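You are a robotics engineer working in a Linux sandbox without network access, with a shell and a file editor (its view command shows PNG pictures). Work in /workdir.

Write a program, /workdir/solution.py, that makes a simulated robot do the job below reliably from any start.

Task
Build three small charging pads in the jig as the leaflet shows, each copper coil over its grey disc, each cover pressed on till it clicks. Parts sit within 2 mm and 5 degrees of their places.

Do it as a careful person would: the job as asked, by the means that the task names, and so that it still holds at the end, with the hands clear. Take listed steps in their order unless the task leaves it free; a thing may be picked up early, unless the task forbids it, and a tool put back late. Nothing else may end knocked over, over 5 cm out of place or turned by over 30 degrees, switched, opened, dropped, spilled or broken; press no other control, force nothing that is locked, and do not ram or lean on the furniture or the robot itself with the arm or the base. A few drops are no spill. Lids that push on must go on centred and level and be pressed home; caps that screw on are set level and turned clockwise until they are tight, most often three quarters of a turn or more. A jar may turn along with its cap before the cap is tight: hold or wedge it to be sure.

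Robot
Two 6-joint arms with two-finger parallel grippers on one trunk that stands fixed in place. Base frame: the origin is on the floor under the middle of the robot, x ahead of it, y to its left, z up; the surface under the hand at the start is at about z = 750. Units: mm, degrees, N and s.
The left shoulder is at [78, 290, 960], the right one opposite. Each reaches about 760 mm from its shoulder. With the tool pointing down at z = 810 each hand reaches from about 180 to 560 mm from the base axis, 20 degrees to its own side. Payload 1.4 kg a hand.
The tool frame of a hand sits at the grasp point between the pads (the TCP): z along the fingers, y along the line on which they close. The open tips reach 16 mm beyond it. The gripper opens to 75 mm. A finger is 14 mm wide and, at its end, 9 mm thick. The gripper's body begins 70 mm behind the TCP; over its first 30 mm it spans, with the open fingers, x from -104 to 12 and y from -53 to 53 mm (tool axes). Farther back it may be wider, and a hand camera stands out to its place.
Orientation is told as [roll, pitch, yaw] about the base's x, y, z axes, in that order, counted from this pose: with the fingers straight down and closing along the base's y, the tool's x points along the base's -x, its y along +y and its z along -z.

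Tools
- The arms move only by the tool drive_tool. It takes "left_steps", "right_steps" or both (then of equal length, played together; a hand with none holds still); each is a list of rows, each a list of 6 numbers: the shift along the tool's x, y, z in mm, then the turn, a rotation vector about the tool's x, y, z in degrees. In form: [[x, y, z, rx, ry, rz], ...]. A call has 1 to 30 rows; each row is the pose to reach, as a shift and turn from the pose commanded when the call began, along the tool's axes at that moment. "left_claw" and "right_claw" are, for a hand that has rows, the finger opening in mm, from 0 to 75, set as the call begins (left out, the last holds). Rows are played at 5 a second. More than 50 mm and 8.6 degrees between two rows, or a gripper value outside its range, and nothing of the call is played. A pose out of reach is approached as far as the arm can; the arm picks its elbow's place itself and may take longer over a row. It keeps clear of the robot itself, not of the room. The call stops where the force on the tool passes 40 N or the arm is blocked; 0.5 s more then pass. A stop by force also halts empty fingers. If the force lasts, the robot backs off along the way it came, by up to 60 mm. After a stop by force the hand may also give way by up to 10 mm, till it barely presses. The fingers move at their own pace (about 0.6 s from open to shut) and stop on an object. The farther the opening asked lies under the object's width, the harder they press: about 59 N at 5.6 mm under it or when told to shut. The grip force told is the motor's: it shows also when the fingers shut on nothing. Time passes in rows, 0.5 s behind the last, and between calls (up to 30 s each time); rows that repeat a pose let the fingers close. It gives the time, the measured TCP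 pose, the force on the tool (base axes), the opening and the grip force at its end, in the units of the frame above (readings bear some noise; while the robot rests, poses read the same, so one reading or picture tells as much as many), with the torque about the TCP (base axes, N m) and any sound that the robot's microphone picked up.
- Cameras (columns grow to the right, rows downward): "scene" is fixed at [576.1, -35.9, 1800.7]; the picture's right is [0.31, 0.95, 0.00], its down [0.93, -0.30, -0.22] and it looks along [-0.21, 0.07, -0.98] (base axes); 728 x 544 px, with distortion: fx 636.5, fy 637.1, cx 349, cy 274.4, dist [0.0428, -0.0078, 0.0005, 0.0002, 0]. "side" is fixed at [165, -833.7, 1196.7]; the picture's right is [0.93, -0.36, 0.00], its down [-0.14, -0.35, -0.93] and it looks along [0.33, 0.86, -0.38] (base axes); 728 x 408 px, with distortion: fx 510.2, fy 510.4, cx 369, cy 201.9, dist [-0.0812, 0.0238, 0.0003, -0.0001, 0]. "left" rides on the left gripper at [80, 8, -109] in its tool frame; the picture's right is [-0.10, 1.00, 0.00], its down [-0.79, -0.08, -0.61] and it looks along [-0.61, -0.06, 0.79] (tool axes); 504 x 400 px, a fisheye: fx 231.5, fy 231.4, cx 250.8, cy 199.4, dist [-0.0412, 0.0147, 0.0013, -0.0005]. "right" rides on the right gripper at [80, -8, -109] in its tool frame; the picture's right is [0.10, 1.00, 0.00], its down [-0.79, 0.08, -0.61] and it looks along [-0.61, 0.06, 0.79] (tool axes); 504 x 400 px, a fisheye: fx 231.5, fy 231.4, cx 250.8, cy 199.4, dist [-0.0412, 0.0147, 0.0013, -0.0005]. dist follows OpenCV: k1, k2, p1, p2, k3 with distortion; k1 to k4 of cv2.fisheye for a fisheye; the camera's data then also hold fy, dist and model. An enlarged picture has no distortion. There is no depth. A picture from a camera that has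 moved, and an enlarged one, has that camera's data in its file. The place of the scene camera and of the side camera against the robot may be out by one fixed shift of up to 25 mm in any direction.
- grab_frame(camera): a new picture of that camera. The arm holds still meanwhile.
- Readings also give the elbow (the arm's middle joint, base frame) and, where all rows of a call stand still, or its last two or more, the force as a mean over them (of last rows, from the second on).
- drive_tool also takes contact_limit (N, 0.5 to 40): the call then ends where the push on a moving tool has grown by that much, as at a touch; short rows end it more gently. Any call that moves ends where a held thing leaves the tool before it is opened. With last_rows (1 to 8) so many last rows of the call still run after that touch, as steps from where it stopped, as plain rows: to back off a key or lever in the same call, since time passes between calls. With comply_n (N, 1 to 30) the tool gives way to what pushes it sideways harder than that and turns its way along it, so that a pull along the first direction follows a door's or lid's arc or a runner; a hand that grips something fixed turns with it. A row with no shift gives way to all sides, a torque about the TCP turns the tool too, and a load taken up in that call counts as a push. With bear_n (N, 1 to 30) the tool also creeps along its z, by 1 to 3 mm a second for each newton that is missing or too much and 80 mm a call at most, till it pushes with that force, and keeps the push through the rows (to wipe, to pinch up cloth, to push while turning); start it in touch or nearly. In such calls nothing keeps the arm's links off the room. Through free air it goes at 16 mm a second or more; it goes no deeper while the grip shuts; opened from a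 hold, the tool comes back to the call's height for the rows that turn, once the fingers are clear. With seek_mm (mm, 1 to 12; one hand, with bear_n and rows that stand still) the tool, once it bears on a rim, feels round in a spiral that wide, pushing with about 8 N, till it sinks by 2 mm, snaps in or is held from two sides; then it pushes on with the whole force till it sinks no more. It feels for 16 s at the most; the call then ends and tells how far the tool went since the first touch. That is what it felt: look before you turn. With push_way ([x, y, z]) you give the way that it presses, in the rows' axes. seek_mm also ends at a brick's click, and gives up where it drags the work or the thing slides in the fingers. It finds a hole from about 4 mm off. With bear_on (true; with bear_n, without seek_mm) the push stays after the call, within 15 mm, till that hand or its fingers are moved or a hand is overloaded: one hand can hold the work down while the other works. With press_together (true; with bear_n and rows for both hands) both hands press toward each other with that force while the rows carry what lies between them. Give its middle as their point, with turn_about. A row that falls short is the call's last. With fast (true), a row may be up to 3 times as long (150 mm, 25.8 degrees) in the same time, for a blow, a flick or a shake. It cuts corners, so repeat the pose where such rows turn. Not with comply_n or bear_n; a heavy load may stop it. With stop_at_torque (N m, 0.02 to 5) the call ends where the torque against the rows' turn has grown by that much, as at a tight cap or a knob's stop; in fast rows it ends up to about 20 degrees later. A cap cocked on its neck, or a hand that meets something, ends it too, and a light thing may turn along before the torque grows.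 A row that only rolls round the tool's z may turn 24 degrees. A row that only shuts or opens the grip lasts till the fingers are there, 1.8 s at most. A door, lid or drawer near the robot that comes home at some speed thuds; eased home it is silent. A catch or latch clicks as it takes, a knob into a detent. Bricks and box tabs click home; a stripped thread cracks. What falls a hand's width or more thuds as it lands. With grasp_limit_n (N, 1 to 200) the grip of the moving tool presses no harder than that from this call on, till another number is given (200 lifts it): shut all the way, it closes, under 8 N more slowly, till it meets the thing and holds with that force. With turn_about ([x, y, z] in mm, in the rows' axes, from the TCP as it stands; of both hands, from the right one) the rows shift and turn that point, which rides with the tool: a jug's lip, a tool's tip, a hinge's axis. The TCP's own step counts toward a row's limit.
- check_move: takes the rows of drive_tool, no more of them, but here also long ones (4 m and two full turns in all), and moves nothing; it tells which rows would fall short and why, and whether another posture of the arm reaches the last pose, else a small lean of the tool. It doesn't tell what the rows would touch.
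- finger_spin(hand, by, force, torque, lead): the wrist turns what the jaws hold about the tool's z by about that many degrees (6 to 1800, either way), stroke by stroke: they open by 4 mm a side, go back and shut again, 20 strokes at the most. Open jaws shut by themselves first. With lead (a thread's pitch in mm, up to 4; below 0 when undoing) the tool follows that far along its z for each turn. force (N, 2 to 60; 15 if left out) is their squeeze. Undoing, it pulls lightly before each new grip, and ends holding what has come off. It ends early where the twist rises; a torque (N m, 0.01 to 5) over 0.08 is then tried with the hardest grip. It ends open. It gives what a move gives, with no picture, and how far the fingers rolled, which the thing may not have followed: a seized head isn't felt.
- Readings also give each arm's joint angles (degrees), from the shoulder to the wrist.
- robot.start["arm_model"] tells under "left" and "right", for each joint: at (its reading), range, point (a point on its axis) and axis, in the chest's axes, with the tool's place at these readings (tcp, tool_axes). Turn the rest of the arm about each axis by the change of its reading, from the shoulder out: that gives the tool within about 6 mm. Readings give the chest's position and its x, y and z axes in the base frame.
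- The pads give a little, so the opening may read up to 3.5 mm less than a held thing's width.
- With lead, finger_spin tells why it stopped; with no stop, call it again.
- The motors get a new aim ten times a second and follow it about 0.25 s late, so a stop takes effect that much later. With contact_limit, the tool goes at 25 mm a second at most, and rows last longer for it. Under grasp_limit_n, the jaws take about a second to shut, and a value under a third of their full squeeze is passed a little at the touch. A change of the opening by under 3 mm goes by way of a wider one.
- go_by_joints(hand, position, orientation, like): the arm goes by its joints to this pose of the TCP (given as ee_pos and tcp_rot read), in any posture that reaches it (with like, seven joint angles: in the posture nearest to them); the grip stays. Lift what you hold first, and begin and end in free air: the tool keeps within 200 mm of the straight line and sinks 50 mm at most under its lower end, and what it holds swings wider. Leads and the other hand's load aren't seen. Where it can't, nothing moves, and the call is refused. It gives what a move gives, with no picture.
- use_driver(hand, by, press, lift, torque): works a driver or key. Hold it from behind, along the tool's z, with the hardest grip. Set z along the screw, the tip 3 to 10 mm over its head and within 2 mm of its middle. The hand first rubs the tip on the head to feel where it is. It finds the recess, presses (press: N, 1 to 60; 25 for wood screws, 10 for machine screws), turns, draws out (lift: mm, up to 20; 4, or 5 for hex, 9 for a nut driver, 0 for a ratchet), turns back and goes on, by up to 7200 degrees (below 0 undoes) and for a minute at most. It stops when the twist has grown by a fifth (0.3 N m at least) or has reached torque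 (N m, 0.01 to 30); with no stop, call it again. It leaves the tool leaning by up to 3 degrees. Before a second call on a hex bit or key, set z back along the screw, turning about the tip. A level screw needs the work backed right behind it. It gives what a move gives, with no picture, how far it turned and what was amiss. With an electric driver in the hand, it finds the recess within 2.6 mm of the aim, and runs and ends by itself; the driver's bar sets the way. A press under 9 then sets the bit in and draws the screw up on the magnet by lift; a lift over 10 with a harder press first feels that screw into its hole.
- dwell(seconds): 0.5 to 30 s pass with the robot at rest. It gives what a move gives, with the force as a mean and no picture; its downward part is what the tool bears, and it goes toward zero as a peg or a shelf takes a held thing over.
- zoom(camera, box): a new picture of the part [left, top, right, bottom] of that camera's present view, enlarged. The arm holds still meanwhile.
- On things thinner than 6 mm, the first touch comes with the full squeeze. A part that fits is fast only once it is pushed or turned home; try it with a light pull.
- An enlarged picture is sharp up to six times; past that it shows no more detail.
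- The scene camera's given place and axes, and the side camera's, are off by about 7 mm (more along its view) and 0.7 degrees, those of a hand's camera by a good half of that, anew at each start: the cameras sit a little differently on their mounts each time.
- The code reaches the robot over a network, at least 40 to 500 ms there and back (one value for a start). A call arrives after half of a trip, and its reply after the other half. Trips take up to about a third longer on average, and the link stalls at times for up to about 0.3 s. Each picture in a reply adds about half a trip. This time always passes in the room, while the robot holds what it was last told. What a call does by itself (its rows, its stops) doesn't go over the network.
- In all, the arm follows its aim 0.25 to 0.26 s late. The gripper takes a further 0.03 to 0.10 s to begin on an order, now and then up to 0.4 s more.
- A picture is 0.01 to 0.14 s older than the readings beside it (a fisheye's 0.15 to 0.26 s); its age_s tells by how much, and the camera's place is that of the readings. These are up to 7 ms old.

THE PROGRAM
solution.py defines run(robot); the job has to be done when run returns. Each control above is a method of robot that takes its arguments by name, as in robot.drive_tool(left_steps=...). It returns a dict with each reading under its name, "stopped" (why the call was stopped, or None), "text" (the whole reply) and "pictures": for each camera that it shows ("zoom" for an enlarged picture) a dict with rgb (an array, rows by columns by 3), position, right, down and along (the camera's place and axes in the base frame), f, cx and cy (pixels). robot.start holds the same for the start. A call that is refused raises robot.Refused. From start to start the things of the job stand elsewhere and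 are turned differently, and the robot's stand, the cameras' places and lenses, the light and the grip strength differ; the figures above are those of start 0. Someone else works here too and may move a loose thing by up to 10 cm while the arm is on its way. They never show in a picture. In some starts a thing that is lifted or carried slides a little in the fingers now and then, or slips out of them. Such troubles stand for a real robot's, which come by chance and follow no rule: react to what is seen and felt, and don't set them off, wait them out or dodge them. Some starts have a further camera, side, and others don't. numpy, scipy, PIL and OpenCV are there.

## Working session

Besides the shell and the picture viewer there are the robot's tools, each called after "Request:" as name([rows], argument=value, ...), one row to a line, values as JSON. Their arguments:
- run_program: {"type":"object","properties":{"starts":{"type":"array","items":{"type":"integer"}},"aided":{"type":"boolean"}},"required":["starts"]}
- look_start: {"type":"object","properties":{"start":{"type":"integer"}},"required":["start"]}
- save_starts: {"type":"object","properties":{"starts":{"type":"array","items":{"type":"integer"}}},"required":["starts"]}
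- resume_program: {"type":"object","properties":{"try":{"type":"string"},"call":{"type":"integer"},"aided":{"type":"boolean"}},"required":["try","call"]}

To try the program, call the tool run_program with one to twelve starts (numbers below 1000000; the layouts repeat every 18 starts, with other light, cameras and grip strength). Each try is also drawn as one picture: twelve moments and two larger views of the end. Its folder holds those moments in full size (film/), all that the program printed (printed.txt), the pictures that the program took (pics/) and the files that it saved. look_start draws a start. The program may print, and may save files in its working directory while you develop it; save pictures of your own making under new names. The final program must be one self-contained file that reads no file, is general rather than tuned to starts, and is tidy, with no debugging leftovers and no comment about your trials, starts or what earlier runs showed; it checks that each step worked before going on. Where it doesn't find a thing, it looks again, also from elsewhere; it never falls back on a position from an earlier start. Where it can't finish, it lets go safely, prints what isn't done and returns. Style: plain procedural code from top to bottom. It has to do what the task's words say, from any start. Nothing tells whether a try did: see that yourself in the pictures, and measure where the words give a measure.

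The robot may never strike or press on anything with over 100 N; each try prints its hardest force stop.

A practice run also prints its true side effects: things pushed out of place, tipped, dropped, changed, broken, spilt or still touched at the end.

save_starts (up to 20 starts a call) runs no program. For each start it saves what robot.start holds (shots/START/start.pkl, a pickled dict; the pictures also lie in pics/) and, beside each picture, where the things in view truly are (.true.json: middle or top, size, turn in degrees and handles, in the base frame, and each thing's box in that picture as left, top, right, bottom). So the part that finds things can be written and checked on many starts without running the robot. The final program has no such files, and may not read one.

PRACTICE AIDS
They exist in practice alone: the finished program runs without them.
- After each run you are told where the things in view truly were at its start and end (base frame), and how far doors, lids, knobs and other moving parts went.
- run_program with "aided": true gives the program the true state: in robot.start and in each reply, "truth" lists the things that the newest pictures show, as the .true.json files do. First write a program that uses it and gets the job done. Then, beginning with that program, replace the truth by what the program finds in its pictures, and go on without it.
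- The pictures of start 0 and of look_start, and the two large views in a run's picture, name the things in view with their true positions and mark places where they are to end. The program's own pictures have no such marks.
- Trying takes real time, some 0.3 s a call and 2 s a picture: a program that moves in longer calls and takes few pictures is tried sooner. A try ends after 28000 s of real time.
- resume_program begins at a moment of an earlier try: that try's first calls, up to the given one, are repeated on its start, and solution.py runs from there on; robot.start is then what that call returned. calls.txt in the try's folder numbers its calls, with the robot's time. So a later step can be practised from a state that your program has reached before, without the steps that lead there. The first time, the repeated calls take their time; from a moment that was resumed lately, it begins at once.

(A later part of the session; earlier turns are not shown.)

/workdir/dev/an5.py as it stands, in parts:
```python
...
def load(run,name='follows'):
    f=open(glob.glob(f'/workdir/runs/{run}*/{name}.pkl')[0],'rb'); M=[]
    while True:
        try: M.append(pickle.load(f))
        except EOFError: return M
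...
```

```bash
cd /workdir; cat dev/p3_arm.py
```

```text
# ---------------------------------------------------------------- kinematics

LEAST_ELBOW = 27.0
DEAD_BAND = np.array([0.38, 1.35, 0.6, 0.55, 0.75, 0.8])
WOBBLE = 0.42


def make_arm(start, name):
    spec = start['arm_model'][name]
    chest = pose(start['chest position'], np.array(start['chest axes']).T)
    joints = [k for k, (low, high) in enumerate(spec['range']) if high > low]
    axes = np.array(spec['axis'])[joints] @ chest[:3, :3].T
    limits = np.array(spec['range'])[joints].T + [[5], [-5]]
    limits[0, 2] = LEAST_ELBOW
    return dict(name=name, side=1 if name == 'left' else -1, joints=joints, zero=np.array(spec['at'])[joints],
                points=apply(chest, np.array(spec['point'])[joints]), axes=axes / np.linalg.norm(axes, axis=1)[:, None],
                tool=chest @ pose(spec['tcp'], turn(turn_vector(np.array(spec['tool_axes']).T))), limits=limits,
                rests={(k, sense): [] for k in range(6) for sense in (1, -1)}, sense=np.zeros(6),
                mount=inv(read_pose(start, name)) @ cam_pose(start['pictures'][name]),
                sights=[], holds=None, parked=False, ready=False)


def read_pose(reply, name):
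    return pose(reply[name + '_ee_pos'], tool_axes(reply[name + '_tcp_rot']))


def forward(arm, q):
    """The tool's pose as the motors tell it at joint angles q, and its Jacobian."""
    T, points, axes = np.eye(4), np.empty((6, 3)), np.empty((6, 3))
    for k, (point, axis, angle) in enumerate(zip(arm['points'], arm['axes'], q - arm['zero'])):
        points[k], axes[k] = T[:3, :3] @ point + T[:3, 3], T[:3, :3] @ axis
        R = turn(axis * angle)
        T = T @ pose(point - R @ point, R)
    T = T @ arm['tool']
    return T, np.r_[np.radians(np.cross(axes, T[:3, 3] - points)).T, axes.T]


def solve(arm, T, q, limited=True):
    """Joint angles near q that come closest to the tool pose T, keeping its orientation first."""
    low, high = arm['limits'] if limited else (-360, 360)
    weight = np.array([1, 1, 3, 15, 15, 15.0])
    q = np.clip(q, low, high)
    for _ in range(40):
        A, J = forward(arm, q)
        e, J = gap(A, T) * weight, J * weight[:, None]
        for _ in range(3):
            d = np.linalg.solve(J.T @ J + 1e-3 * np.eye(6), J.T @ e)
            stuck = ((q <= low) & (d < 0)) | ((q >= high) & (d > 0))
            if not stuck.any():
                break
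            J[:, stuck] = 0
        before, q = q, np.clip(q + d * min(1, 20 / (np.abs(d).max() + 1e-9)), low, high)
        if np.abs(q - before).max() < 2e-3:
            break
    return q


# ---------------------------------------------------------------- where the hand truly is
# Each look tells how far the hand lies from its reading. A Gaussian process over joint and base offsets
# carries these sights over to other postures.

def error_basis(arm, q):
    T, J = forward(arm, q)
    B = np.eye(6)
    B[:3, 3:] = np.radians(np.cross(np.eye(3), T[:3, 3] - (400, 0, RESTING))).T
    return np.c_[J, B]


def error_spread(apart, age):
    """Covariance of the twelve offsets between two looks, so many degrees and so many looks apart."""
    steady = np.array([4, 4, 4, 4, 4, 4, 20, 20, 8, 0.3, 0.3, 1.0])
    by_posture = np.array([0.3, 0.4, 0.4, 0.4, 0.4, 0.4, 1.5, 1.5, 1.5, 0.1, 0.1, 0.1])
    passing = np.array([0.2, 0.1, 0.1, 0.15, 0.25, 0.2, 0.6, 0.6, 0.6, 0.1, 0.1, 0.1])
    return (steady ** 2 + by_posture ** 2 * np.exp(-0.5 * (apart[..., None] / 30) ** 2)
            + passing ** 2 * np.exp(-age[..., None] / 3))


def learn_error(arm, T):
    """Takes in that the tool truly is at T now."""
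    sights = arm['sights']
    sights.append((arm['q'], error_basis(arm, arm['q']), gap(forward(arm, arm['q'])[0], T)))
    if len(sights) > 60:
        Q = np.array([s[0] for s in sights])
        apart = np.linalg.norm(Q[:, None] - Q, axis=2) + np.tril(np.full((len(Q), len(Q)), 1e3))
        del sights[apart[:-8].min(1).argmin()]
    Q, F, E = (np.array(column) for column in zip(*sights))
    n = np.arange(len(Q))
    spread = error_spread(np.linalg.norm(Q[:, None] - Q, axis=2), np.abs(n[:, None] - n))
    K = np.einsum('iak,ijk,jbk->iajb', F, spread, F, optimize=True).reshape(E.size, E.size)
    K += np.diag(np.tile([0.005, 0.005, 0.005, 0.002, 0.002, 0.002], len(Q)))
    arm['pulls'] = Q, np.einsum('iak,ia->ik', F, np.linalg.solve(K, E.ravel()).reshape(E.shape))


def arm_error(arm, q):
    if not arm['sights']:
        return np.zeros(6)
    Q, pulls = arm['pulls']
    spread = error_spread(np.linalg.norm(Q - q, axis=1), np.arange(len(Q))[::-1])
    return error_basis(arm, q) @ (spread * pulls).sum(0)


def hand_pose(arm, q=None):
    q = arm['q'] if q is None else q
    return nudged(forward(arm, q)[0], arm_error(arm, q))


def joints_for(arm, T, q):
    """Joint readings near q at which the tool truly is at T."""
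    for _ in range(6):
        before, q = q, solve(arm, nudged(T, -arm_error(arm, q)), q)
        if np.abs(q - before).max() < 0.05:
            break
    return q


def posture(arm, T):
    """Joint readings with the elbow up for the true tool pose T, and how far they fall short of it."""
    way = T[:2, 3] - arm['points'][0, :2]
    q = joints_for(arm, T, np.array([-np.degrees(np.arctan2(way[1], way[0])), 40, 80, 55, 90, 0]))
    e = gap(hand_pose(arm, q), T)
    return q, np.linalg.norm(e[:3]) + 5 * np.linalg.norm(e[3:])


# ---------------------------------------------------------------- moving

def take_readings(cell, reply):
    for arm in cell['arms']:
        name = arm['name']
        arm['q'] = solve(arm, read_pose(reply, name), np.array(reply[name + '_joint angles'])[arm['joints']], False)
        arm['width'], arm['force'] = reply[name + '_gripper_width'], np.array(reply[name + '_contact_force'])
    cell['time'] = reply['time']  #D
    return reply


def jump(cell, arm, q):
    """Goes by the joints, which also makes the commanded pose known."""
    T = forward(arm, q)[0]
    like = np.zeros(7)
    like[arm['joints']] = q
    take_readings(cell, cell['robot'].go_by_joints(hand=arm['name'], position=T[:3, 3].tolist(),
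                                                   orientation=tool_angles(T).tolist(), like=like.tolist()))
    arm['aim'] = T


def play(cell, arm, aims, claw=None, **options):
    """Commands the tool through the poses aims, in as many rows and calls as that takes."""
    path = [arm['aim']]
    for T in aims:
        start, d = path[-1], gap(path[-1], T)
        n = int(max(np.linalg.norm(d[:3]) / 48, np.linalg.norm(d[3:]) / 8.2)) + 1
        path += [nudged(start, d * k / n) for k in range(1, n + 1)]
    if claw is not None:
        options[arm['name'] + '_claw'] = float(np.clip(claw, 0, 75))
    for first in range(1, len(path), 30):
        rows = [gap(np.eye(4), inv(arm['aim']) @ T).tolist() for T in path[first:first + 30]]
        reply = take_readings(cell, cell['robot'].drive_tool(**{arm['name'] + '_steps': rows}, **options))
        arm['aim'] = path[first + len(rows) - 1]
        pickle.dump(dict(name=arm['name'], aim=solve(arm, arm['aim'], arm['q'], False), q=arm['q'], J=forward(arm, arm['q'])[1], w=np.r_[arm['force'], reply[arm['name'] + '_torque']], opt=options, stopped=reply['stopped'], text=reply['text'], held=bool(arm['holds'])), open('moves.pkl', 'ab'))  #D
        [print('SOUND', line) for line in reply['text'].splitlines() if any(w in line.lower() for w in ('sound', 'click', 'hear', 'thud'))]  #D
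        if reply['stopped']:
            print('STOPPED', reply['stopped'])  #D
            arm['aim'] = forward(arm, arm['q'])[0]
            break
    return reply


def lags(arm, q, sense):
    """How far behind its aim each joint comes to rest near q when it runs in the direction sense."""
    out = sense * DEAD_BAND
    for k in range(6):
        if arm['rests'][k, sense]:
            Q, lag, trust = (np.array(column[::-1]) for column in zip(*arm['rests'][k, sense][-60:]))
            near, age = np.exp(-0.5 * ((Q - q)[:, :3] ** 2).sum(1) / 10 ** 2), np.arange(len(Q))
            weight = trust * (0.02 + near * (0.15 + 0.6 ** age))
            out[k] = (weight @ lag + 0.05 * out[k]) / (weight.sum() + 0.05)
    return out


def follow(cell, arm, path, claw=None, push=False):
    """Leads the joints along a path of readings, aiming ahead of each by its lag.

    The wrist's aim wobbles inside its dead band, which keeps the robot's own pose solver from resting early.
    At the end the aim goes to the middle of the dead band, where nothing creeps, unless the hand is to push.
    """
    start = before = arm['q']
    ahead, behind = lags(arm, path[-1], 1), lags(arm, path[-1], -1)
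    middle, band = (ahead + behind) / 2, (ahead - behind) / 2
    sense, aims = np.zeros(6), []
    for q in path:
        moves = np.abs(q - before) > 0.03
        sense, before = np.where(moves, np.sign(q - before), sense), np.where(moves, q, before)
        aims.append(q + middle + band * sense)
    rows = np.array([(start + middle + aims[0]) / 2] + aims + aims[-1:] * 3)
    rows[::-1, 5] += WOBBLE * ((-1.0) ** np.arange(len(rows)) * (sense[5] or 1) - sense[5])
    if not push:
        rows = np.vstack([rows, path[-1] + middle + np.r_[0.5 * (band * sense)[:5], -WOBBLE * (sense[5] or 1)], path[-1] + middle])
    stopped = play(cell, arm, [forward(arm, q)[0] for q in rows], claw)['stopped']
    arm['parked'], arm['sense'] = False, np.where(sense, sense, arm['sense'])
    for k in np.flatnonzero(sense * (not stopped and not push)):
        stuck = abs(arm['q'][k] - start[k]) < min(0.08, 0.5 * abs(path[-1][k] - start[k]))
        lag = sense[k] * np.clip(sense[k] * (aims[-1][k] - arm['q'][k]) + 0.15 * stuck, 0, 2.5 * DEAD_BAND[k])
        arm['rests'][k, sense[k]].append((arm['q'], lag, 0.3 if len(path) > 6 else 1.0))
    print('   move %.1fs' % cell['time'], 'dq', path[-1] - start, 'miss', arm['q'] - path[-1], gap(forward(arm, path[-1])[0], forward(arm, arm['q'])[0])[:3]) if cell.get('loud') else 0  #D
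    pickle.dump(dict(name=arm['name'], start=start, goal=path[-1], q=arm['q'], aim=aims[-1], sense=sense, n=len(path), push=push, last=path[-1] - ([start] + path)[-2]), open('follows.pkl', 'ab'))  #D
    return not stopped


def straight(arm, q, T, step):
    """Joint readings that take the tool from where it is at q to the true pose T in a line."""
    here = hand_pose(arm, q)
    d, path = gap(here, T), [q]
    n = int(max(np.linalg.norm(d[:3]) / step, np.linalg.norm(d[3:]) * 4 / step)) + 1
    for k in range(1, n + 1):
        path.append(joints_for(arm, nudged(here, d * k / n), path[-1]))
    return path[1:]


def move(cell, arm, T, claw=None, step=6.0, push=False):
    return follow(cell, arm, straight(arm, arm['q'], T, step), claw, push)


def tip_gap(A, B):
    """Shift and turn of the fingertips from tool pose A to B: along the hand's heading, across it and up."""
    tip = pose((0, 0, 15))
    return (gap(A @ tip, B @ tip).reshape(2, 3) @ turn((0, 0, yaw_of(B)))).ravel()


def adjust(cell, arm, T, tolerance, push=False):
    """A short move toward the true pose T by as few joints as will do, since each one lands a little off."""
    q, tolerance = arm['q'], np.array(tolerance)
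    error = tip_gap(hand_pose(arm), T) / tolerance
    J = np.array([error - tip_gap(hand_pose(arm, q + d), T) / tolerance for d in np.eye(6)]).T
    options = []
    for used in itertools.product((0, 1), repeat=6):
        d = np.linalg.solve((J * used).T @ (J * used) + 0.01 * np.eye(6), (J * used).T @ error)
        d = np.clip(q + d, *(arm['limits'] + [[-3], [3]])) - q
        scatter = np.where(d * arm['sense'] > 0, 0.08, 0.14) * used
        options.append((((error - J @ d) ** 2).sum() + ((J * scatter) ** 2).sum() + 100 * (not any(used)), d))
    d = min(options, key=lambda o: o[0])[1]
    n = int(np.linalg.norm(J[:3] @ d * tolerance[:3]) / 3) + 1
    return follow(cell, arm, [q + d * k / n for k in range(1, n + 1)], push=push)


def travel(cell, arm, T, claw=None):
    """Rises clear of the things on the table and swings over to the true pose T."""
    here, goal = hand_pose(arm), posture(arm, T)[0]
    low = max(here[2, 3], min(T[2, 3], RESTING + 60))
    path = [arm['q']] + straight(arm, arm['q'], raised(here, low - here[2, 3]), 12)
    start = path[-1]
    d = gap(hand_pose(arm, start), T)
    n = int(max(np.linalg.norm(d[:3]) / 35, np.linalg.norm(d[3:]) / 7)) + 2
    for t in np.sin(np.arange(1, n + 1) / n * np.pi / 2):
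        q = start + (goal - start) * t
        A = hand_pose(arm, q)
        path.append(joints_for(arm, raised(A, low + (T[2, 3] - low) * t - A[2, 3]), q))
    return follow(cell, arm, path[1:], claw)


def set_claw(cell, arm, width, **options):
    return play(cell, arm, [arm['aim']] * 2, width, **options)


def rest_pose(arm):
    return pose((260, 450 * arm['side'], 960), POINTING_DOWN)


def park(cell, arm):
    if not arm['parked']:
        travel(cell, arm, raised(hand_pose(arm), max(0, RESTING + 90 - hand_pose(arm)[2, 3])))
        travel(cell, arm, rest_pose(arm))
        arm['parked'] = True


# ---------------------------------------------------------------- looking with a hand

WIDE_VIEW, FINGER_VIEW = [110, 10, 390, 290], [172, 110, 332, 270]


def snap(cell, arm, box):
    return dict(cell['robot'].zoom(camera=arm['name'], box=box)['pictures']['zoom'])


def fingers(arm, models, T):
    return [dict(model=models[s], T=T @ pose((0, s * (arm['width'] / 2 + 0.17), 0)), sigma=np.zeros(6)) for s in (1, -1)]


def calibrate_mount(cell, arm):
    """Finds where the hand's camera sits from the outlines of the fingers at two openings."""
    bodies = []
    for width in (35, 75):
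        set_claw(cell, arm, width)
        pic = snap(cell, arm, FINGER_VIEW)
        bodies += [dict(b, pics=[pic]) for b in fingers(arm, FINGER_OUTLINES, np.eye(4))]
    fits = [fit(None, nudged(arm['mount'], np.r_[shift, 0, 0, 0]), (5, 5, 5, 0.3, 0.3, 0.3), bodies, (16, 10, 6, 4, 2, 1))
            for shift in ((0, 0, 0), (3, 3, 0), (-3, -3, 0))]
    mount, bodies = max(fits, key=lambda f: overall_match(f[1]))
    print('mount', arm['name'], gap(arm['mount'], mount), np.array([overall_match(f[1]) for f in fits]))  #D
    [DBG(cell, 'mount', b['pics'], mount, [c for c in bodies if c['pics'][0] is b['pics'][0]]) for b in bodies[::2]]  #D
    if overall_match(bodies) > 0.35:
        arm['mount'] = mount
    return overall_match(bodies) > 0.35


def look(cell, arm, degrees=0, loose=None, close=True):
    """Matches the map to the hand's picture and updates the hand's true pose, the map and the grip.

    degrees is how far the view may be from the expected one; loose is a body and how far it may have moved.
    """
    pic = snap(cell, arm, WIDE_VIEW)
    t0 = time.process_time()  #D
    hand, held = hand_pose(arm), arm['holds']
    things = [b for b in cell['bodies'] if not b.get('lost') and b is not held
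              and np.linalg.norm(b['T'][:2, 3] - hand[:2, 3]) < (400 if 'slots' in b else 230)]
    world = [dict(b, sigma=np.array(loose[1]) if loose and b is loose[0] else b['sigma']) for b in things]

    def scene_from(C):
        T = C @ inv(arm['mount'])
        riding = fingers(arm, FINGER_BULKS, T) + [dict(model=PALM, T=T, sigma=np.zeros(6))]
        if held:
            slack = np.array(loose[1] if loose and held is loose[0] else (0.5, 0.5, 0.5, 2, 2, 1.5))
            riding.append(dict(model=held['model'], T=T @ arm['taken'], sigma=slack))
        return world + [dict(b, held=True) for b in riding]

    expected, fits = hand @ arm['mount'], []
    for reach in (degrees, 2 * degrees + 3):
        cameras = likely_cameras(pic, expected, scene_from(expected), reach) if reach else []
        spread = np.repeat([3 + 1.5 * reach, 0.8 + 0.3 * reach], 3)
        for C in cameras + [expected] * (not fits):
            fits.append(fit([pic], C, spread, scene_from(C), (8, 5, 3, 1.5, 1) if reach else (6, 3, 1.5, 1)))
        C, bodies = max(fits, key=lambda f: overall_match(f[1]))
        if overall_match(bodies) > 0.45:
            break
    good = overall_match(bodies) > 0.33
    pics = [pic]
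    if good and close:
        pics.append(snap(cell, arm, FINGER_VIEW))
        C, bodies = fit(pics, C, spread, scene_from(C), (3, 2, 1.5, 1), bodies)
    print('  look %d %s %.2f' % (cell.get('n', 0), arm['name'][0], overall_match(bodies)), np.array([overall_match(f[1]) for f in fits]) if len(fits) > 1 else '', 'off', gap(hand, C @ inv(arm['mount'])), ' '.join('%s:%.2f/%d' % (b.get('kind', 'held')[:2], b['match'], b['seen']) for b in bodies if b['seen'] > 15), 'cpu %.1f' % (time.process_time() - t0))  #D
    DBG(cell, '%.2f' % overall_match(bodies), pics, C, bodies)  #D
    if not good:
        return False
    learn_error(arm, C @ inv(arm['mount']))
    for thing, b in zip(things, bodies):
        thing['seen'], thing['match'] = b['seen'], b['match']
        if b['match'] > 0.3:
            least = (0.3, 0.3, 0.3, 0.3, 0.3, 0.05 if 'slots' in thing else 0.3)
            thing['T'], thing['sigma'] = b['T'], np.where(thing['sigma'] > 0, np.maximum(b['left'], least), 0)
    if held:
        held['seen'], held['match'] = bodies[-1]['seen'], bodies[-1]['match']
        if held['match'] > 0.25:
            arm['grip'] = arm['mount'] @ inv(C) @ bodies[-1]['T']
    return True


def DBG(cell, text, pics, C, bodies):  #D
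    n = cell['n'] = cell.get('n', 0) + 1  #D
    keep = [{k: (b[k] if k != 'model' else next((name for name, m in MODELS.items() if m is b[k]), None)) for k in ('model', 'T', 'sigma', 'held', 'match', 'seen') if k in b} for b in bodies]  #D
    views = [dict(pic={k: v for k, v in pic.items() if isinstance(k, str) and k not in ('slopes', 'rgb')}, jpg=cv2.imencode('.png', pic['rgb'])[1], marks=[(outline(pic, C, b, bodies)[1].astype(np.float32), bool(b.get('held'))) for b in bodies]) for pic in pics]  #D
    pickle.dump(dict(views=views, C=C, bodies=keep, text=text), open('look%03d.pkl' % (n - 1), 'wb'))  #D


def wake(cell, arm):
    """Parks the other arm and, the first time, finds out where this one's hand and camera truly are."""
    for other in cell['arms']:
        if other is not arm:
            park(cell, other)
    jig = cell['jig']['T']
    for x, y, z in ((70, 80, 130), (30, 100, 150), (100, 40, 140)):
        if not arm['ready']:
            travel(cell, arm, pose(apply(jig, (x, y * arm['side'], z)), POINTING_DOWN))
            arm['ready'] = calibrate_mount(cell, arm) and look(cell, arm, 14, close=False)
    return arm['ready']
```

```bash
cd /workdir; cat dev/p4_job.py; cat dev/lg.sh; cat dev/show.py; cat dev/ed.py
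```

```text
# ---------------------------------------------------------------- choosing a grip
# A hold tells where on the part the pads meet it (x, z), how wide it is there, how high the fingertips end,
# which ways the hand may be turned on it and the least pitch that it takes.

HOLDS = {
    'shell': [dict(x=0, z=1.2, width=56, tips=-4.5, spins=(0,), pitch=0, cost=0),
              dict(x=POST_X, z=7, width=8.8, tips=FLOOR + 0.7, spins=(-90, 90), pitch=0, cost=30)],
    'disc': [dict(x=0, z=1, width=45, tips=-2.2, spins=(0,), pitch=10, cost=0)],
    'coil': [dict(x=0, z=0.9, width=39.6, tips=-1.7, spins=(0,), pitch=10, cost=0)],
    'board': [dict(x=0, z=0.8, width=44, tips=-2, spins=(0,), pitch=0, cost=0)],
    'cover': [dict(x=0, z=5.5, width=56, tips=1.5, spins=(0,), pitch=0, cost=0)],
}
ROUND = ('disc', 'coil')
# How far above its seat a part first meets what guides it, and how far it may then be off to the side.
ENTRY = {'shell': (4.7, 0.8), 'disc': (6.0, 1.2), 'coil': (4.1, 1.1), 'board': (5.4, 1.0), 'cover': (2.4, 0.9)}


def grip_pose(hold, spin, pitch, roll=0):
    """The tool's pose in the part's frame, leaning forward by pitch and sideways by roll."""
    R = turn((0, 0, spin)) @ turn((0, -pitch, 0)) @ turn((roll, 0, 0)) @ POINTING_DOWN
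    pad = np.array([1 + 3 * min(pitch / 12, 1), 0, 0])
    lowest = ((FINGERTIP - pad) @ R[2]).min()
    pad[2] = (hold['z'] + lowest - hold['tips']) / R[2, 2]
    return pose(np.array([hold['x'], 0, hold['z']]) - R @ pad, R)


def like_turns(kind, T, headings):
    """Turns of a part that make no difference to it; round ones are turned to the given headings."""
    if kind in ROUND:
        return [flat(0, 0, 0, heading - yaw_of(T)) for heading in headings]
    return [np.eye(4)] + [flat(0, 0, 0, 180)] * (kind == 'cover')


def reaches(arm, T):
    if np.linalg.norm(apply(T, (-45, 0, -240))[:2] - arm['points'][0, :2]) > 570:
        return False
    q, short = posture(arm, raised(T, 12))
    return short < 0.5 and q[2] > LEAST_ELBOW + 6


def seat_turn(arm, kind, seat, G):
    """The turn of the seat at which the arm can set a part down that it holds by G, or None."""
    way = seat[:2, 3] - arm['points'][0, :2]
    outward = np.degrees(np.arctan2(way[1], way[0]))
    for S in like_turns(kind, seat, (0, np.clip(outward, -30, 30))):
        if reaches(arm, seat @ S @ G):
            return S
    return None


def plan(cell, part, seat):
    """The least slanted grip with which one arm both takes the part and reaches the seat, or None."""
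    options = [(hold['cost'] + pitch + np.linalg.norm(part['T'][:2, 3] - arm['points'][0, :2]) / 100, arm, hold, spin, pitch)
               for arm in cell['arms'] for hold in HOLDS[part['kind']] for spin in hold['spins']
               for pitch in range(hold['pitch'], 36, 5)]
    for cost, arm, hold, spin, pitch in sorted(options, key=lambda o: o[0]):
        G = grip_pose(hold, spin, pitch)
        way = part['T'][:2, 3] - arm['points'][0, :2]
        for S in like_turns(part['kind'], part['T'], [np.clip(np.degrees(np.arctan2(way[1], way[0])), -35, 35)]):
            if reaches(arm, part['T'] @ S @ G) and seat_turn(arm, part['kind'], seat, G) is not None:
                return dict(cost=cost, arm=arm, hold=hold, turn=S, G=G, pitch=pitch)
    return None


# ---------------------------------------------------------------- taking and setting down

def servo(cell, arm, goal, tolerance, tries=8):
    """Moves and looks till the hand is within tolerance of goal(), as tip_gap counts it."""
    for attempt in range(tries + 1):
        error = np.abs(tip_gap(hand_pose(arm), goal()))
        print('  servo', tip_gap(hand_pose(arm), goal()))  #D
        if (error < np.array(tolerance) * (1 + 0.1 * attempt)).all():
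            return True
        if attempt == tries or not adjust(cell, arm, goal(), tolerance) or not look(cell, arm):
            return False


def pick(cell, part, way):
    arm, hold = way['arm'], way['hold']
    part['T'] = part['T'] @ way['turn']

    def goal(height=0):
        return raised(part['T'] @ way['G'], height)

    travel(cell, arm, goal(55), hold['width'] + 14)
    if not look(cell, arm, 4, (part, (3, 3, 0, 0, 0, 3)), close=False) or part['match'] < 0.3:
        return False
    if not (move(cell, arm, goal(16), step=12) and look(cell, arm, 1.5)
            and servo(cell, arm, lambda: goal(16), (4, 3, 5, 3, 3, 4))
            and servo(cell, arm, goal, (1.5, 1.0, 0.7, 0.8, 2, 2))):
        return False
    set_claw(cell, arm, 0, grasp_limit_n=14)
    print('  closed', arm['width'])  #D
    if abs(arm['width'] - hold['width'] + 1) > 3.5:
        set_claw(cell, arm, hold['width'] + 14)
        return False
    look(cell, arm, 0, (part, (1, 1.5, 0.3, 1, 1, 3)))
    arm['holds'] = part
    arm['grip'] = arm['taken'] = inv(hand_pose(arm)) @ part['T']
    move(cell, arm, raised(hand_pose(arm), 25), step=5)
    g0 = arm['grip']  #D
    look(cell, arm, 1.5)
    print('  grip vs plan', gap(inv(way['G']), g0), 'after lift', gap(g0, arm['grip']), 'width', arm['width'])  #D
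    return True


def tip_depth(arm):
    """How far the fingertips reach below the part in the hand."""
    tips = [FINGERTIP + (0, s * arm['width'] / 2, 0) for s in (1, -1)]
    return -apply(inv(arm['grip']), np.vstack(tips))[:, 2].min()


def place(cell, arm, seat):
    part = arm['holds']
    entry, play_room = ENTRY[part['kind']]
    S = seat_turn(arm, part['kind'], seat(), inv(arm['grip']))

    def goal(height):
        return raised(seat() @ S @ inv(arm['grip']), height)

    def offset():
        return gap(seat() @ S, hand_pose(arm) @ arm['grip'])

    travel(cell, arm, goal(45))
    look(cell, arm, 4, close=False)
    move(cell, arm, goal(entry + 10), step=12)
    look(cell, arm, 1.5)
    lowest = max(0, tip_depth(arm)) if part['kind'] in ('disc', 'coil', 'board') else 0
    for _ in range(2):
        servo(cell, arm, lambda: goal(entry + 3), (0.6, 0.6, 1.5, 1.2, 1.2, 0.8), 8)
        for depth in (0.5, 8):
            adjust(cell, arm, goal(lowest - depth), (0.6, 0.6, 1.5, 1.2, 1.2, 0.8), push=True)
            look(cell, arm)
            print('  down', depth, offset(), 'lowest %.2f' % lowest, arm['force'])  #D
            if offset()[2] < lowest + 1 or np.hypot(*offset()[:2]) > 2.5:
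                break
        if offset()[2] < max(entry - 2.5, lowest + 1) and np.hypot(*offset()[:2]) < play_room + 0.5:
            break
    follow(cell, arm, [arm['q']])
    part['T'], arm['holds'] = seat() @ S, None
    set_claw(cell, arm, arm['width'] + 7)
    move(cell, arm, raised(hand_pose(arm), 25), step=6)
    look(cell, arm, 1.5, (part, (1.5, 1.5, 1.5, 2, 2, 2)))
    print('  placed', gap(seat() @ S, part['T']), 'match %.2f' % part['match'])  #D
    T = part['T']
    part['T'], part['sigma'] = flat(T[0, 3], T[1, 3], seat()[2, 3], yaw_of(T)), np.array([0.4, 0.4, 0, 0, 0, 0.4])
    return True


def seat_of(cell, kind, k):
    if kind == 'shell':
        return cell['jig']['T'] @ flat(0, NESTS[k], 0)
    x, z = dict(disc=(POST_X, FLOOR), coil=(POST_X, FLOOR + 1.9), board=(PINS_X, FLOOR), cover=(0, 2.3))[kind]
    return cell['pads'][k]['shell']['T'] @ flat(x, 0, z)


def press(cell, k):
    cover = cell['pads'][k]['cover']
    arm = cell['arms'][k == 2]
    wake(cell, arm)

    def goal(height):
        return cell['pads'][k]['shell']['T'] @ pose((1, 0, 12.3 + 16 + height), POINTING_DOWN)

    travel(cell, arm, goal(35), 0)
    look(cell, arm, 4, close=False)
    for force in (15,):
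        servo(cell, arm, lambda: goal(5), (1.5, 1.5, 2, 2, 2, 4))
        move(cell, arm, goal(-1), step=3, push=True)
        look(cell, arm)
        print('  touch', gap(goal(0), hand_pose(arm)), arm['force'])
        reply = play(cell, arm, [arm['aim']] * 12, bear_n=force)
        look(cell, arm)
        print('  pressed', gap(goal(0), hand_pose(arm)), arm['force'])
        jump(cell, arm, joints_for(arm, goal(25), arm['q']))
        look(cell, arm, 3, (cover, (1, 1, 2, 2, 2, 2)))
        print('  cover', gap(seat_of(cell, 'cover', k), cover['T']))


def CHECKPOINT(cell):  #D
    pickle.dump({k: v for k, v in cell.items() if k != 'robot'}, open('cp_%d.pkl' % cell['time'], 'wb'))  #D
    print('CHECKPOINT', cell['time'])  #D


def run(robot):
    cell = dict(robot=robot, arms=[make_arm(robot.start, name) for name in ('left', 'right')], pads=[{}, {}, {}])
    cell['loud'] = True  #D
    take_readings(cell, robot.start)
    for arm in cell['arms']:
        jump(cell, arm, posture(arm, rest_pose(arm))[0])
        arm['parked'] = True
    cell['bodies'], cell['scene'] = survey(robot)
    cell['jig'] = next(b for b in cell['bodies'] if b['kind'] == 'jig')
    for arm in cell['arms'][::-1]:
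        wake(cell, arm)
    for kind in ('shell', 'disc', 'coil', 'board', 'cover'):
        for _ in range(3):
            parts = [b for b in cell['bodies'] if b['kind'] == kind and not any(b is pad.get(kind) for pad in cell['pads'])]
            nests = [k for k in range(3) if kind not in cell['pads'][k]]
            ways = [[plan(cell, part, seat_of(cell, kind, k)) for k in nests] for part in parts]
            costs = np.array([[w['cost'] if w else 100 for w in row] for row in ways])
            order = min(itertools.permutations(range(len(nests))), key=lambda o: (costs[range(len(o)), o] ** 2).sum())
            i = int(np.argmin(costs[range(len(order)), order]))
            part, k, way = parts[i], nests[order[i]], ways[i][order[i]]
            print('==', kind, part['T'][:3, 3], 'nest', k, way['arm']['name'], 'pitch', way['pitch'], costs.ravel())  #D
            wake(cell, way['arm'])
            if not pick(cell, part, way) or not place(cell, way['arm'], lambda: seat_of(cell, kind, k)):
                return
            cell['pads'][k][kind] = part
            CHECKPOINT(cell)  #D
    for k in range(3):
        press(cell, k)
    for arm in cell['arms']:
        park(cell, arm)
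#!/bin/bash
# lg.sh RUN : short summary ; lg.sh RUN pattern n : n lines from pattern
f=$(ls -d /workdir/runs/$1*/ | head -1)log.txt
if [ -z "$2" ]; then grep -E "^==|down|placed|closed|grip vs|STOP|SOUND|touch|pressed|cover \[|FAIL|NOTE" $f; else grep -m1 -A$3 -- "$2" $f; fi | sed -E 's/ +/ /g; s/\[ /[/g; s/ \]/]/g' | cut -c1-${4:-170}
import sys,pickle,glob,cv2,numpy as np
from PIL import Image
# show.py run cols scale n... ; suffix r = raw (no overlay), c = centre crop
run=glob.glob(f'/workdir/runs/{sys.argv[1]}*')[0]; cols=int(sys.argv[2]); s=float(sys.argv[3]); ims=[]
for a in sys.argv[4:]:
    L=pickle.load(open(f"{run}/look{int(a.rstrip('rcz')):03d}.pkl",'rb')); L.update(L['views'][-1 if 'z' in a else 0]); z=s*(2 if 'c' in a else 1)
    im=cv2.resize(cv2.imdecode(L['jpg'],1),None,fx=z,fy=z,interpolation=cv2.INTER_CUBIC if z>1 else cv2.INTER_AREA)
    if 'r' not in a:
        for U,held in L['marks']:
            for u in (U+0.5)*z-0.5: cv2.circle(im,(int(round(u[0]*16)),int(round(u[1]*16))),10,(255,255,0) if held else (255,0,0),-1,cv2.LINE_AA,4)
    if 'c' in a: h=im.shape[0]; im=im[int(h*.30):int(h*.30)+h//2,h//4:h//4+h//2].copy()
    cv2.putText(im,a+' '+L['text'],(4,16),0,0.5,(255,255,0),1,cv2.LINE_AA); ims.append(im)
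w=max(i.shape[1] for i in ims);h=max(i.shape[0] for i in ims)
W=np.zeros((h*((len(ims)+cols-1)//cols),w*cols,3),np.uint8)
for k,i in enumerate(ims): W[h*(k//cols):h*(k//cols)+i.shape[0],w*(k%cols):w*(k%cols)+i.shape[1]]=i
Image.fromarray(W).save('/workdir/a.png')
def sub(f,a,b):
    f='/workdir/dev/'+f; s=open(f).read(); assert s.count(a)>=1,(f,a); open(f,'w').write(s.replace(a,b))
def between(f,a,b,new):
    f='/workdir/dev/'+f; s=open(f).read(); i=s.index(a); j=s.index(b,i+1) if b else len(s); open(f,'w').write(s[:i]+new+s[j:])
```

```bash
cd /workdir; cat dev/build.sh; ls runs; ls dev; python dev/show.py 018_start6 3 1 60z 61z 65z 66z 67z 67
```

```text
#!/bin/bash
cd /workdir/dev
if [ "$1" = final ]; then cat p1_geo.py p2_vis.py p3_arm.py p4_job.py | grep -v '  #D$' | python -c "
import sys,re
s=re.sub(r'\n{4,}','\n\n\n',sys.stdin.read()); print(s.rstrip())" > ../solution.py
else cat p1_geo.py p2_vis.py p3_arm.py p4_job.py > ../solution.py; fi
cd .. && python -c "import solution" && wc -l solution.py
002_start8
003_start0
004_start0
005_start0
005_start4
005_start6
006_start0
007_start0
007_start4
008_start4
009_start4
010_start4
011_start4
012_start4
013_start4
014_start4
015_start4
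016_start4
017_start4
018_start0
018_start6
018_start9
an1.py
an2.py
an3.py
an4.py
an5.py
base.py
build.sh
bund.py
dbg.py
ed.py
eng.py
g1.py
g2.py
g3.py
g4.py
g5.py
geo.py
kin.py
lg.sh
p1_geo.py
p2_vis.py
p3_arm.py
p4_job.py
plot.py
rect.py
show.py
t_plan.py
t_survey.py
top.pkl
x1.py
```

View /workdir/a.png

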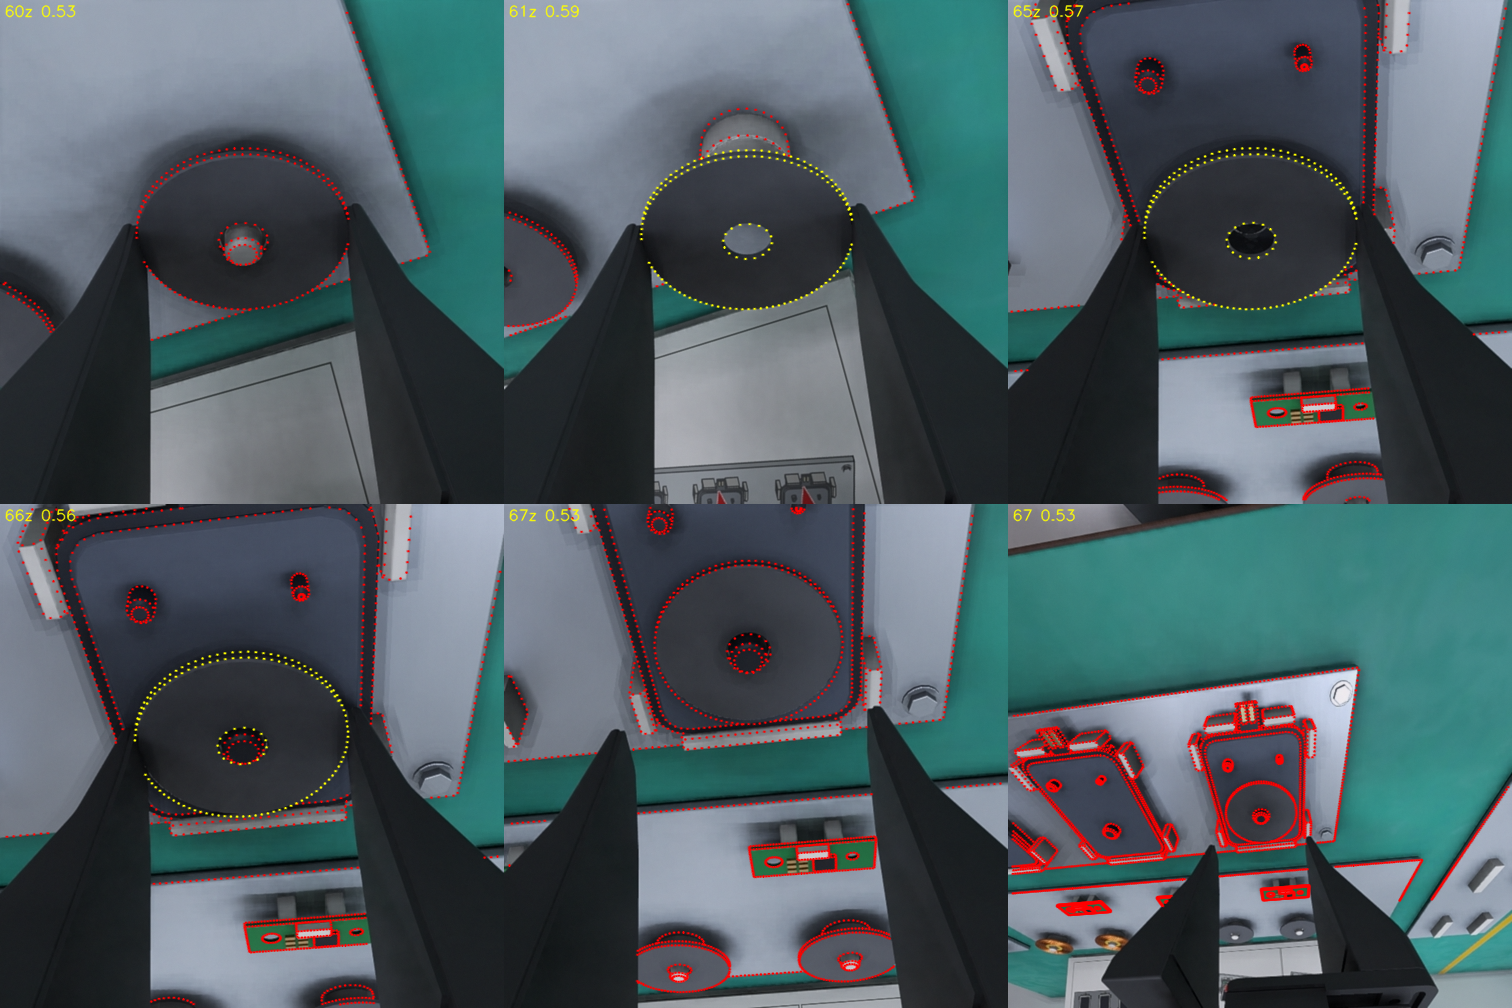

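```bash
cd /workdir; cat > dev/big.py <<'E'
import sys,pickle,glob,cv2,numpy as np
from PIL import Image
# big.py run cols scale x0,y0,x1,y1 gain n...   (suffix r raw, w wide view)
run=glob.glob(f'/workdir/runs/{sys.argv[1]}*')[0]; cols=int(sys.argv[2]); z=float(sys.argv[3]); x0,y0,x1,y1=map(int,sys.argv[4].split(',')); gain=float(sys.argv[5]); ims=[]
for a in sys.argv[6:]:
    L=pickle.load(open(f"{run}/look{int(a.rstrip('rw')):03d}.pkl",'rb')); L.update(L['views'][0 if 'w' in a else -1])
    im=cv2.imdecode(L['jpg'],1)[y0:y1,x0:x1]; im=np.clip(im.astype(float)*gain,0,255).astype(np.uint8)
    im=cv2.resize(im,None,fx=z,fy=z,interpolation=cv2.INTER_CUBIC)
    if 'r' not in a:
        for U,held in L['marks']:
            for u in (U-(x0,y0)+0.5)*z-0.5: cv2.circle(im,(int(round(u[0]*16)),int(round(u[1]*16))),14,(255,255,0) if held else (255,0,0),-1,cv2.LINE_AA,4)
    cv2.putText(im,a+' '+L['text'],(4,16),0,0.5,(255,255,0),1,cv2.LINE_AA); ims.append(im)
w=max(i.shape[1] for i in ims);h=max(i.shape[0] for i in ims)
W=np.zeros((h*((len(ims)+cols-1)//cols),w*cols,3),np.uint8)
for k,i in enumerate(ims): W[h*(k//cols):h*(k//cols)+i.shape[0],w*(k%cols):w*(k%cols)+i.shape[1]]=i
Image.fromarray(W).save('/workdir/a.png')
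E
python dev/big.py 018_start6 2 2.6 110,130,390,330 2.2 60r 61r 65r 66r
```

```text
(no output)
```

View /workdir/a.png

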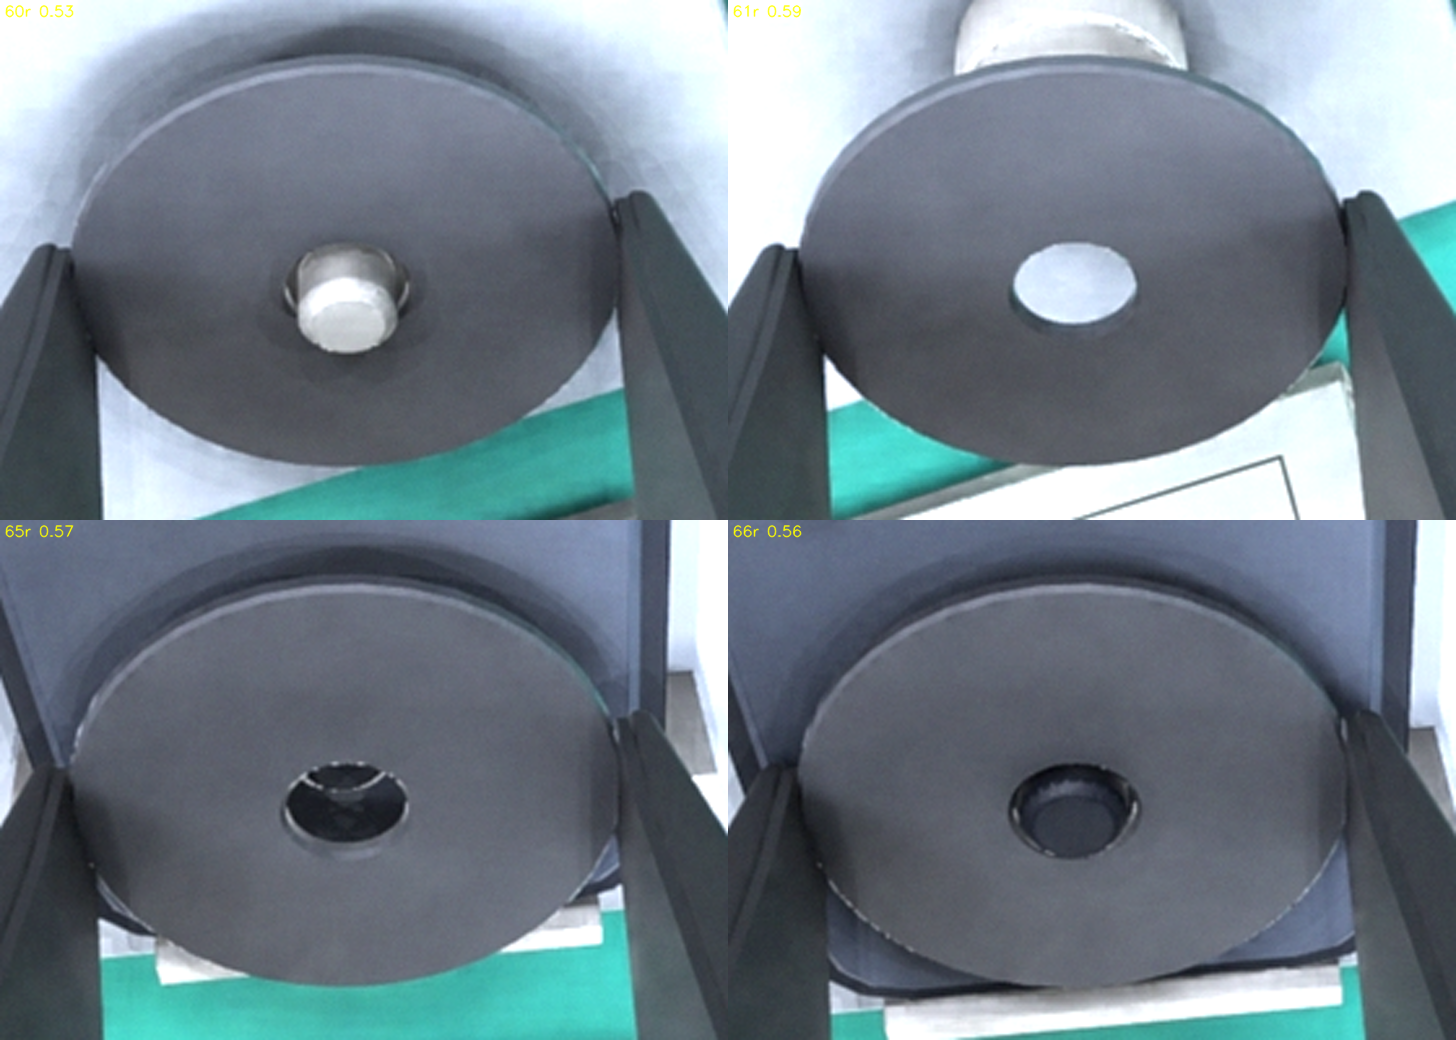

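```bash
cd /workdir; grep -E "^==|look |down|placed" runs/018_start0/log.txt | awk '/look/{l=$2} /^==/{print "from look",l+1,$0} /down|placed/{print "   ",l,$0}' | sed -E 's/ +/ /g' | cut -c1-130
```

```text
from look 6 == shell [444.2 315.33 766. ] nest 0 left pitch 0 [ 2.85 2.85 12.85 3.84 3.84 13.84 4.84 4.84 14.84]
 19 down 0.5 [ 0.5 -0.04 2.56 -0.17 0.15 0.27] lowest 0.00 [-2.5 3.2 4.9]
 20 down 8 [ 0.12 -0.14 0.28 -0.13 0.28 0.29] lowest 0.00 [-7.3 3.8 7.7]
 21 placed [ 0.15 -0.2 0.44 -0.19 0.54 0.34] match 0.55
from look 22 == shell [345. 321.12 766. ] nest 1 left pitch 0 [ 2.86 12.86 9.85 14.85]
 31 down 0.5 [ 1.02 -0.8 3.99 0.03 -0.11 -0.57] lowest 0.00 [-3.5 3.8 2.8]
 32 down 8 [ 0.56 -0.43 0.5 0.01 0.36 -0.11] lowest 0.00 [-4. 4.3 5.7]
 33 placed [ 0.51 -0.41 0.66 -0.04 0.42 -0.02] match 0.59
from look 34 == shell [544.97 308.21 766. ] nest 2 left pitch 10 [14.85]
 46 down 0.5 [-0.11 0.21 0.94 -0.21 -0.45 0.19] lowest 0.00 [ 4.7 -5.8 1.5]
 47 placed [ 0. 0.19 0.47 -0.02 0.28 0.42] match 0.60
from look 48 == disc [506.55 159.25 766. ] nest 0 left pitch 10 [14.68 14.68 14.68 14.98 14.98 14.98 25.36 25.36 25.36]
 57 down 0.5 [-0. -0.46 2.47 -1.9 -2.36 0.36] lowest 2.83 [-3. 1.1 2.3]
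 58 placed [-0.52 -0.16 1.72 -0.22 -1.37 -0.32] match 0.35
from look 59 == disc [507.76 82.75 766. ] nest 1 left pitch 10 [14.98 14.98 25.36 25.36]
 71 down 0.5 [ 2.04 -2.35 5.46 -0.21 -1.17 -0.14] lowest 2.50 [-3.9 3.5 3. ]
 76 down 0.5 [ 1.38 -1.59 5.39 -0.32 -0.6 0.09] lowest 2.50 [-5.1 5.3 3.9]
 77 down 8 [ 2.31 -0.66 5.13 0.28 5.72 -0.24] lowest 2.50 [-5.1 4.5 5.8]
 78 placed [-1.43 0.26 1.98 -0.14 -1.4 -0.34] match 0.35
from look 79 == disc [508.89 7.14 766. ] nest 2 left pitch 20 [25.36]
 90 down 0.5 [-0.25 -0.56 2.25 -0.32 0.36 0.24] lowest 1.89 [-0.3 1.6 2.7]
 91 placed [-0.87 0.02 2.14 0.58 -2.86 -0.47] match 0.38
from look 92 == coil [ 512.69 -220.62 766. ] nest 0 right pitch 10 [14.59 14.59 14.59 14.77 14.77 14.77 15.06 15.06 15.06]
 105 down 0.5 [1.31 0.74 2.7 0.8 2.01 0.36] lowest 1.17 [0.8 3.4 3.4]
 106 down 8 [-0.17 -0.27 -0.04 0.93 1.27 -0.26] lowest 1.17 [4.9 6.7 3. ]
 107 placed [ 0.08 -0.1 -0.42 0.06 0.7 -0.16] match 0.64
from look 108 == coil [ 511.15 -145.83 766. ] nest 1 right pitch 10 [14.77 14.77 20.06 20.06]
 118 down 0.5 [-0.45 -0.01 1.52 -0.59 1.06 -0.67] lowest 2.08 [-3. -3.7 2.3]
 119 placed [-0.01 -0.39 -0.64 0.14 0.43 0.1 ] match 0.67
from look 120 == coil [510.14 -68.96 766. ] nest 2 right pitch 15 [20.06]
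 135 down 0.5 [ 0.82 1. 4.63 0.81 -1.48 -0.15] lowest 3.54 [-3.2 -2.2 3.8]
 136 down 8 [ 0.23 1.14 3.65 -0.46 0.46 0.66] lowest 3.54 [-5.2 -3.5 7.3]
 137 placed [ 3.6 1.33 1.32 -3.11 3.17 0.18] match 0.42
from look 138 == board [ 435.23 -132.24 766. ] nest 2 right pitch 0 [4.38 4.38 9.38 4.6 4.6 4.6 4.11 4.11 4.11]
 147 down 0.5 [-1.75 -0.97 4.78 -0.78 0.16 0.33] lowest 2.51 [-2.8 -1.7 4.7]
 148 down 8 [-1.52 -0.81 4.2 0.25 0.48 0.38] lowest 2.51 [-3.3 -2.4 9.3]
 151 down 0.5 [ 0.21 0.29 1.98 0.43 -0.09 0.26] lowest 2.51 [-3.2 -2.3 3.2]
 152 placed [-0.17 0.25 -0.27 0.13 0.6 0.01] match 0.57
from look 153 == board [432.12 68.54 766. ] nest 0 left pitch 0 [4.38 4.38 4.59 4.59]
 162 down 0.5 [ 0.77 -0.41 3.66 0.3 -0.5 0.12] lowest 3.16 [-1.8 1.3 1.7]
 163 placed [ 0.26 -0.25 -0.12 -0.13 0.55 0. ] match 0.61
from look 164 == board [433.41 -32.93 766. ] nest 1 right pitch 0 [4.59]
 173 down 0.5 [ 0.18 0.3 3.03 -0.78 0.18 -0.14] lowest 2.62 [-2.4 -3.8 2.5]
 174 placed [-0.31 -0.23 0.12 0.02 0.64 0.29] match 0.56
from look 175 == cover [ 348.55 -341.04 766. ] nest 0 right pitch 0 [2.91 2.91 2.91 3.91 3.91 3.91 4.91 4.91 4.91]
 192 down 0.5 [-0.36 -0.38 1.57 0.34 -0.25 0.03] lowest 0.00 [3.5 5.8 1. ]
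 193 down 8 [-0.09 -0.17 0.22 0.59 0.13 0.11] lowest 0.00 [ 7.7 10. 4.7]
 194 placed [-0.05 -0.18 0.07 -0.12 0.36 0.08] match 0.72
from look 195 == cover [ 448.53 -347.27 766. ] nest 1 right pitch 0 [3.91 3.91 4.91 4.91]
 205 down 0.5 [-0.41 0.45 1.46 0.03 0.11 -0.01] lowest 0.00 [-3. -2.3 3. ]
 206 down 8 [-0.18 0. 0.41 -0.03 0.1 0.23] lowest 0.00 [-4.7 -3.6 5.1]
 207 placed [ 0.09 -0. 0.14 -0. 0.28 0.15] match 0.71
from look 208 == cover [ 548.43 -353.57 766. ] nest 2 right pitch 0 [4.91]
 220 down 0.5 [-0.33 -0.4 1.15 -0.07 0.44 0.03] lowest 0.00 [-1.4 -0.1 3.2]
 221 down 8 [-0.39 -0.51 1.22 -0.1 0.66 0.16] lowest 0.00 [-2.9 -1.6 7.3]
 226 down 0.5 [-0.36 -0.59 1.03 0.43 0.04 0.3 ] lowest 0.00 [-2.5 -1.7 2.1]
 227 down 8 [-0.34 -0.43 1.1 0.34 0.19 0.14] lowest 0.00 [-4.9 -3.7 7.6]
 228 placed [-0.2 -0.45 1.08 -0.16 -0.27 -0.02] match 0.73
```

```bash
cd /workdir; python dev/big.py 018_start0 2 2.6 110,130,390,330 1.5 102r 136r 146r 151r; cp a.png b.png;  python dev/big.py 018_start0 2 1.5 0,0,504,400 1.7 21r 58r 137r 107r
```

```text
(no output)
```

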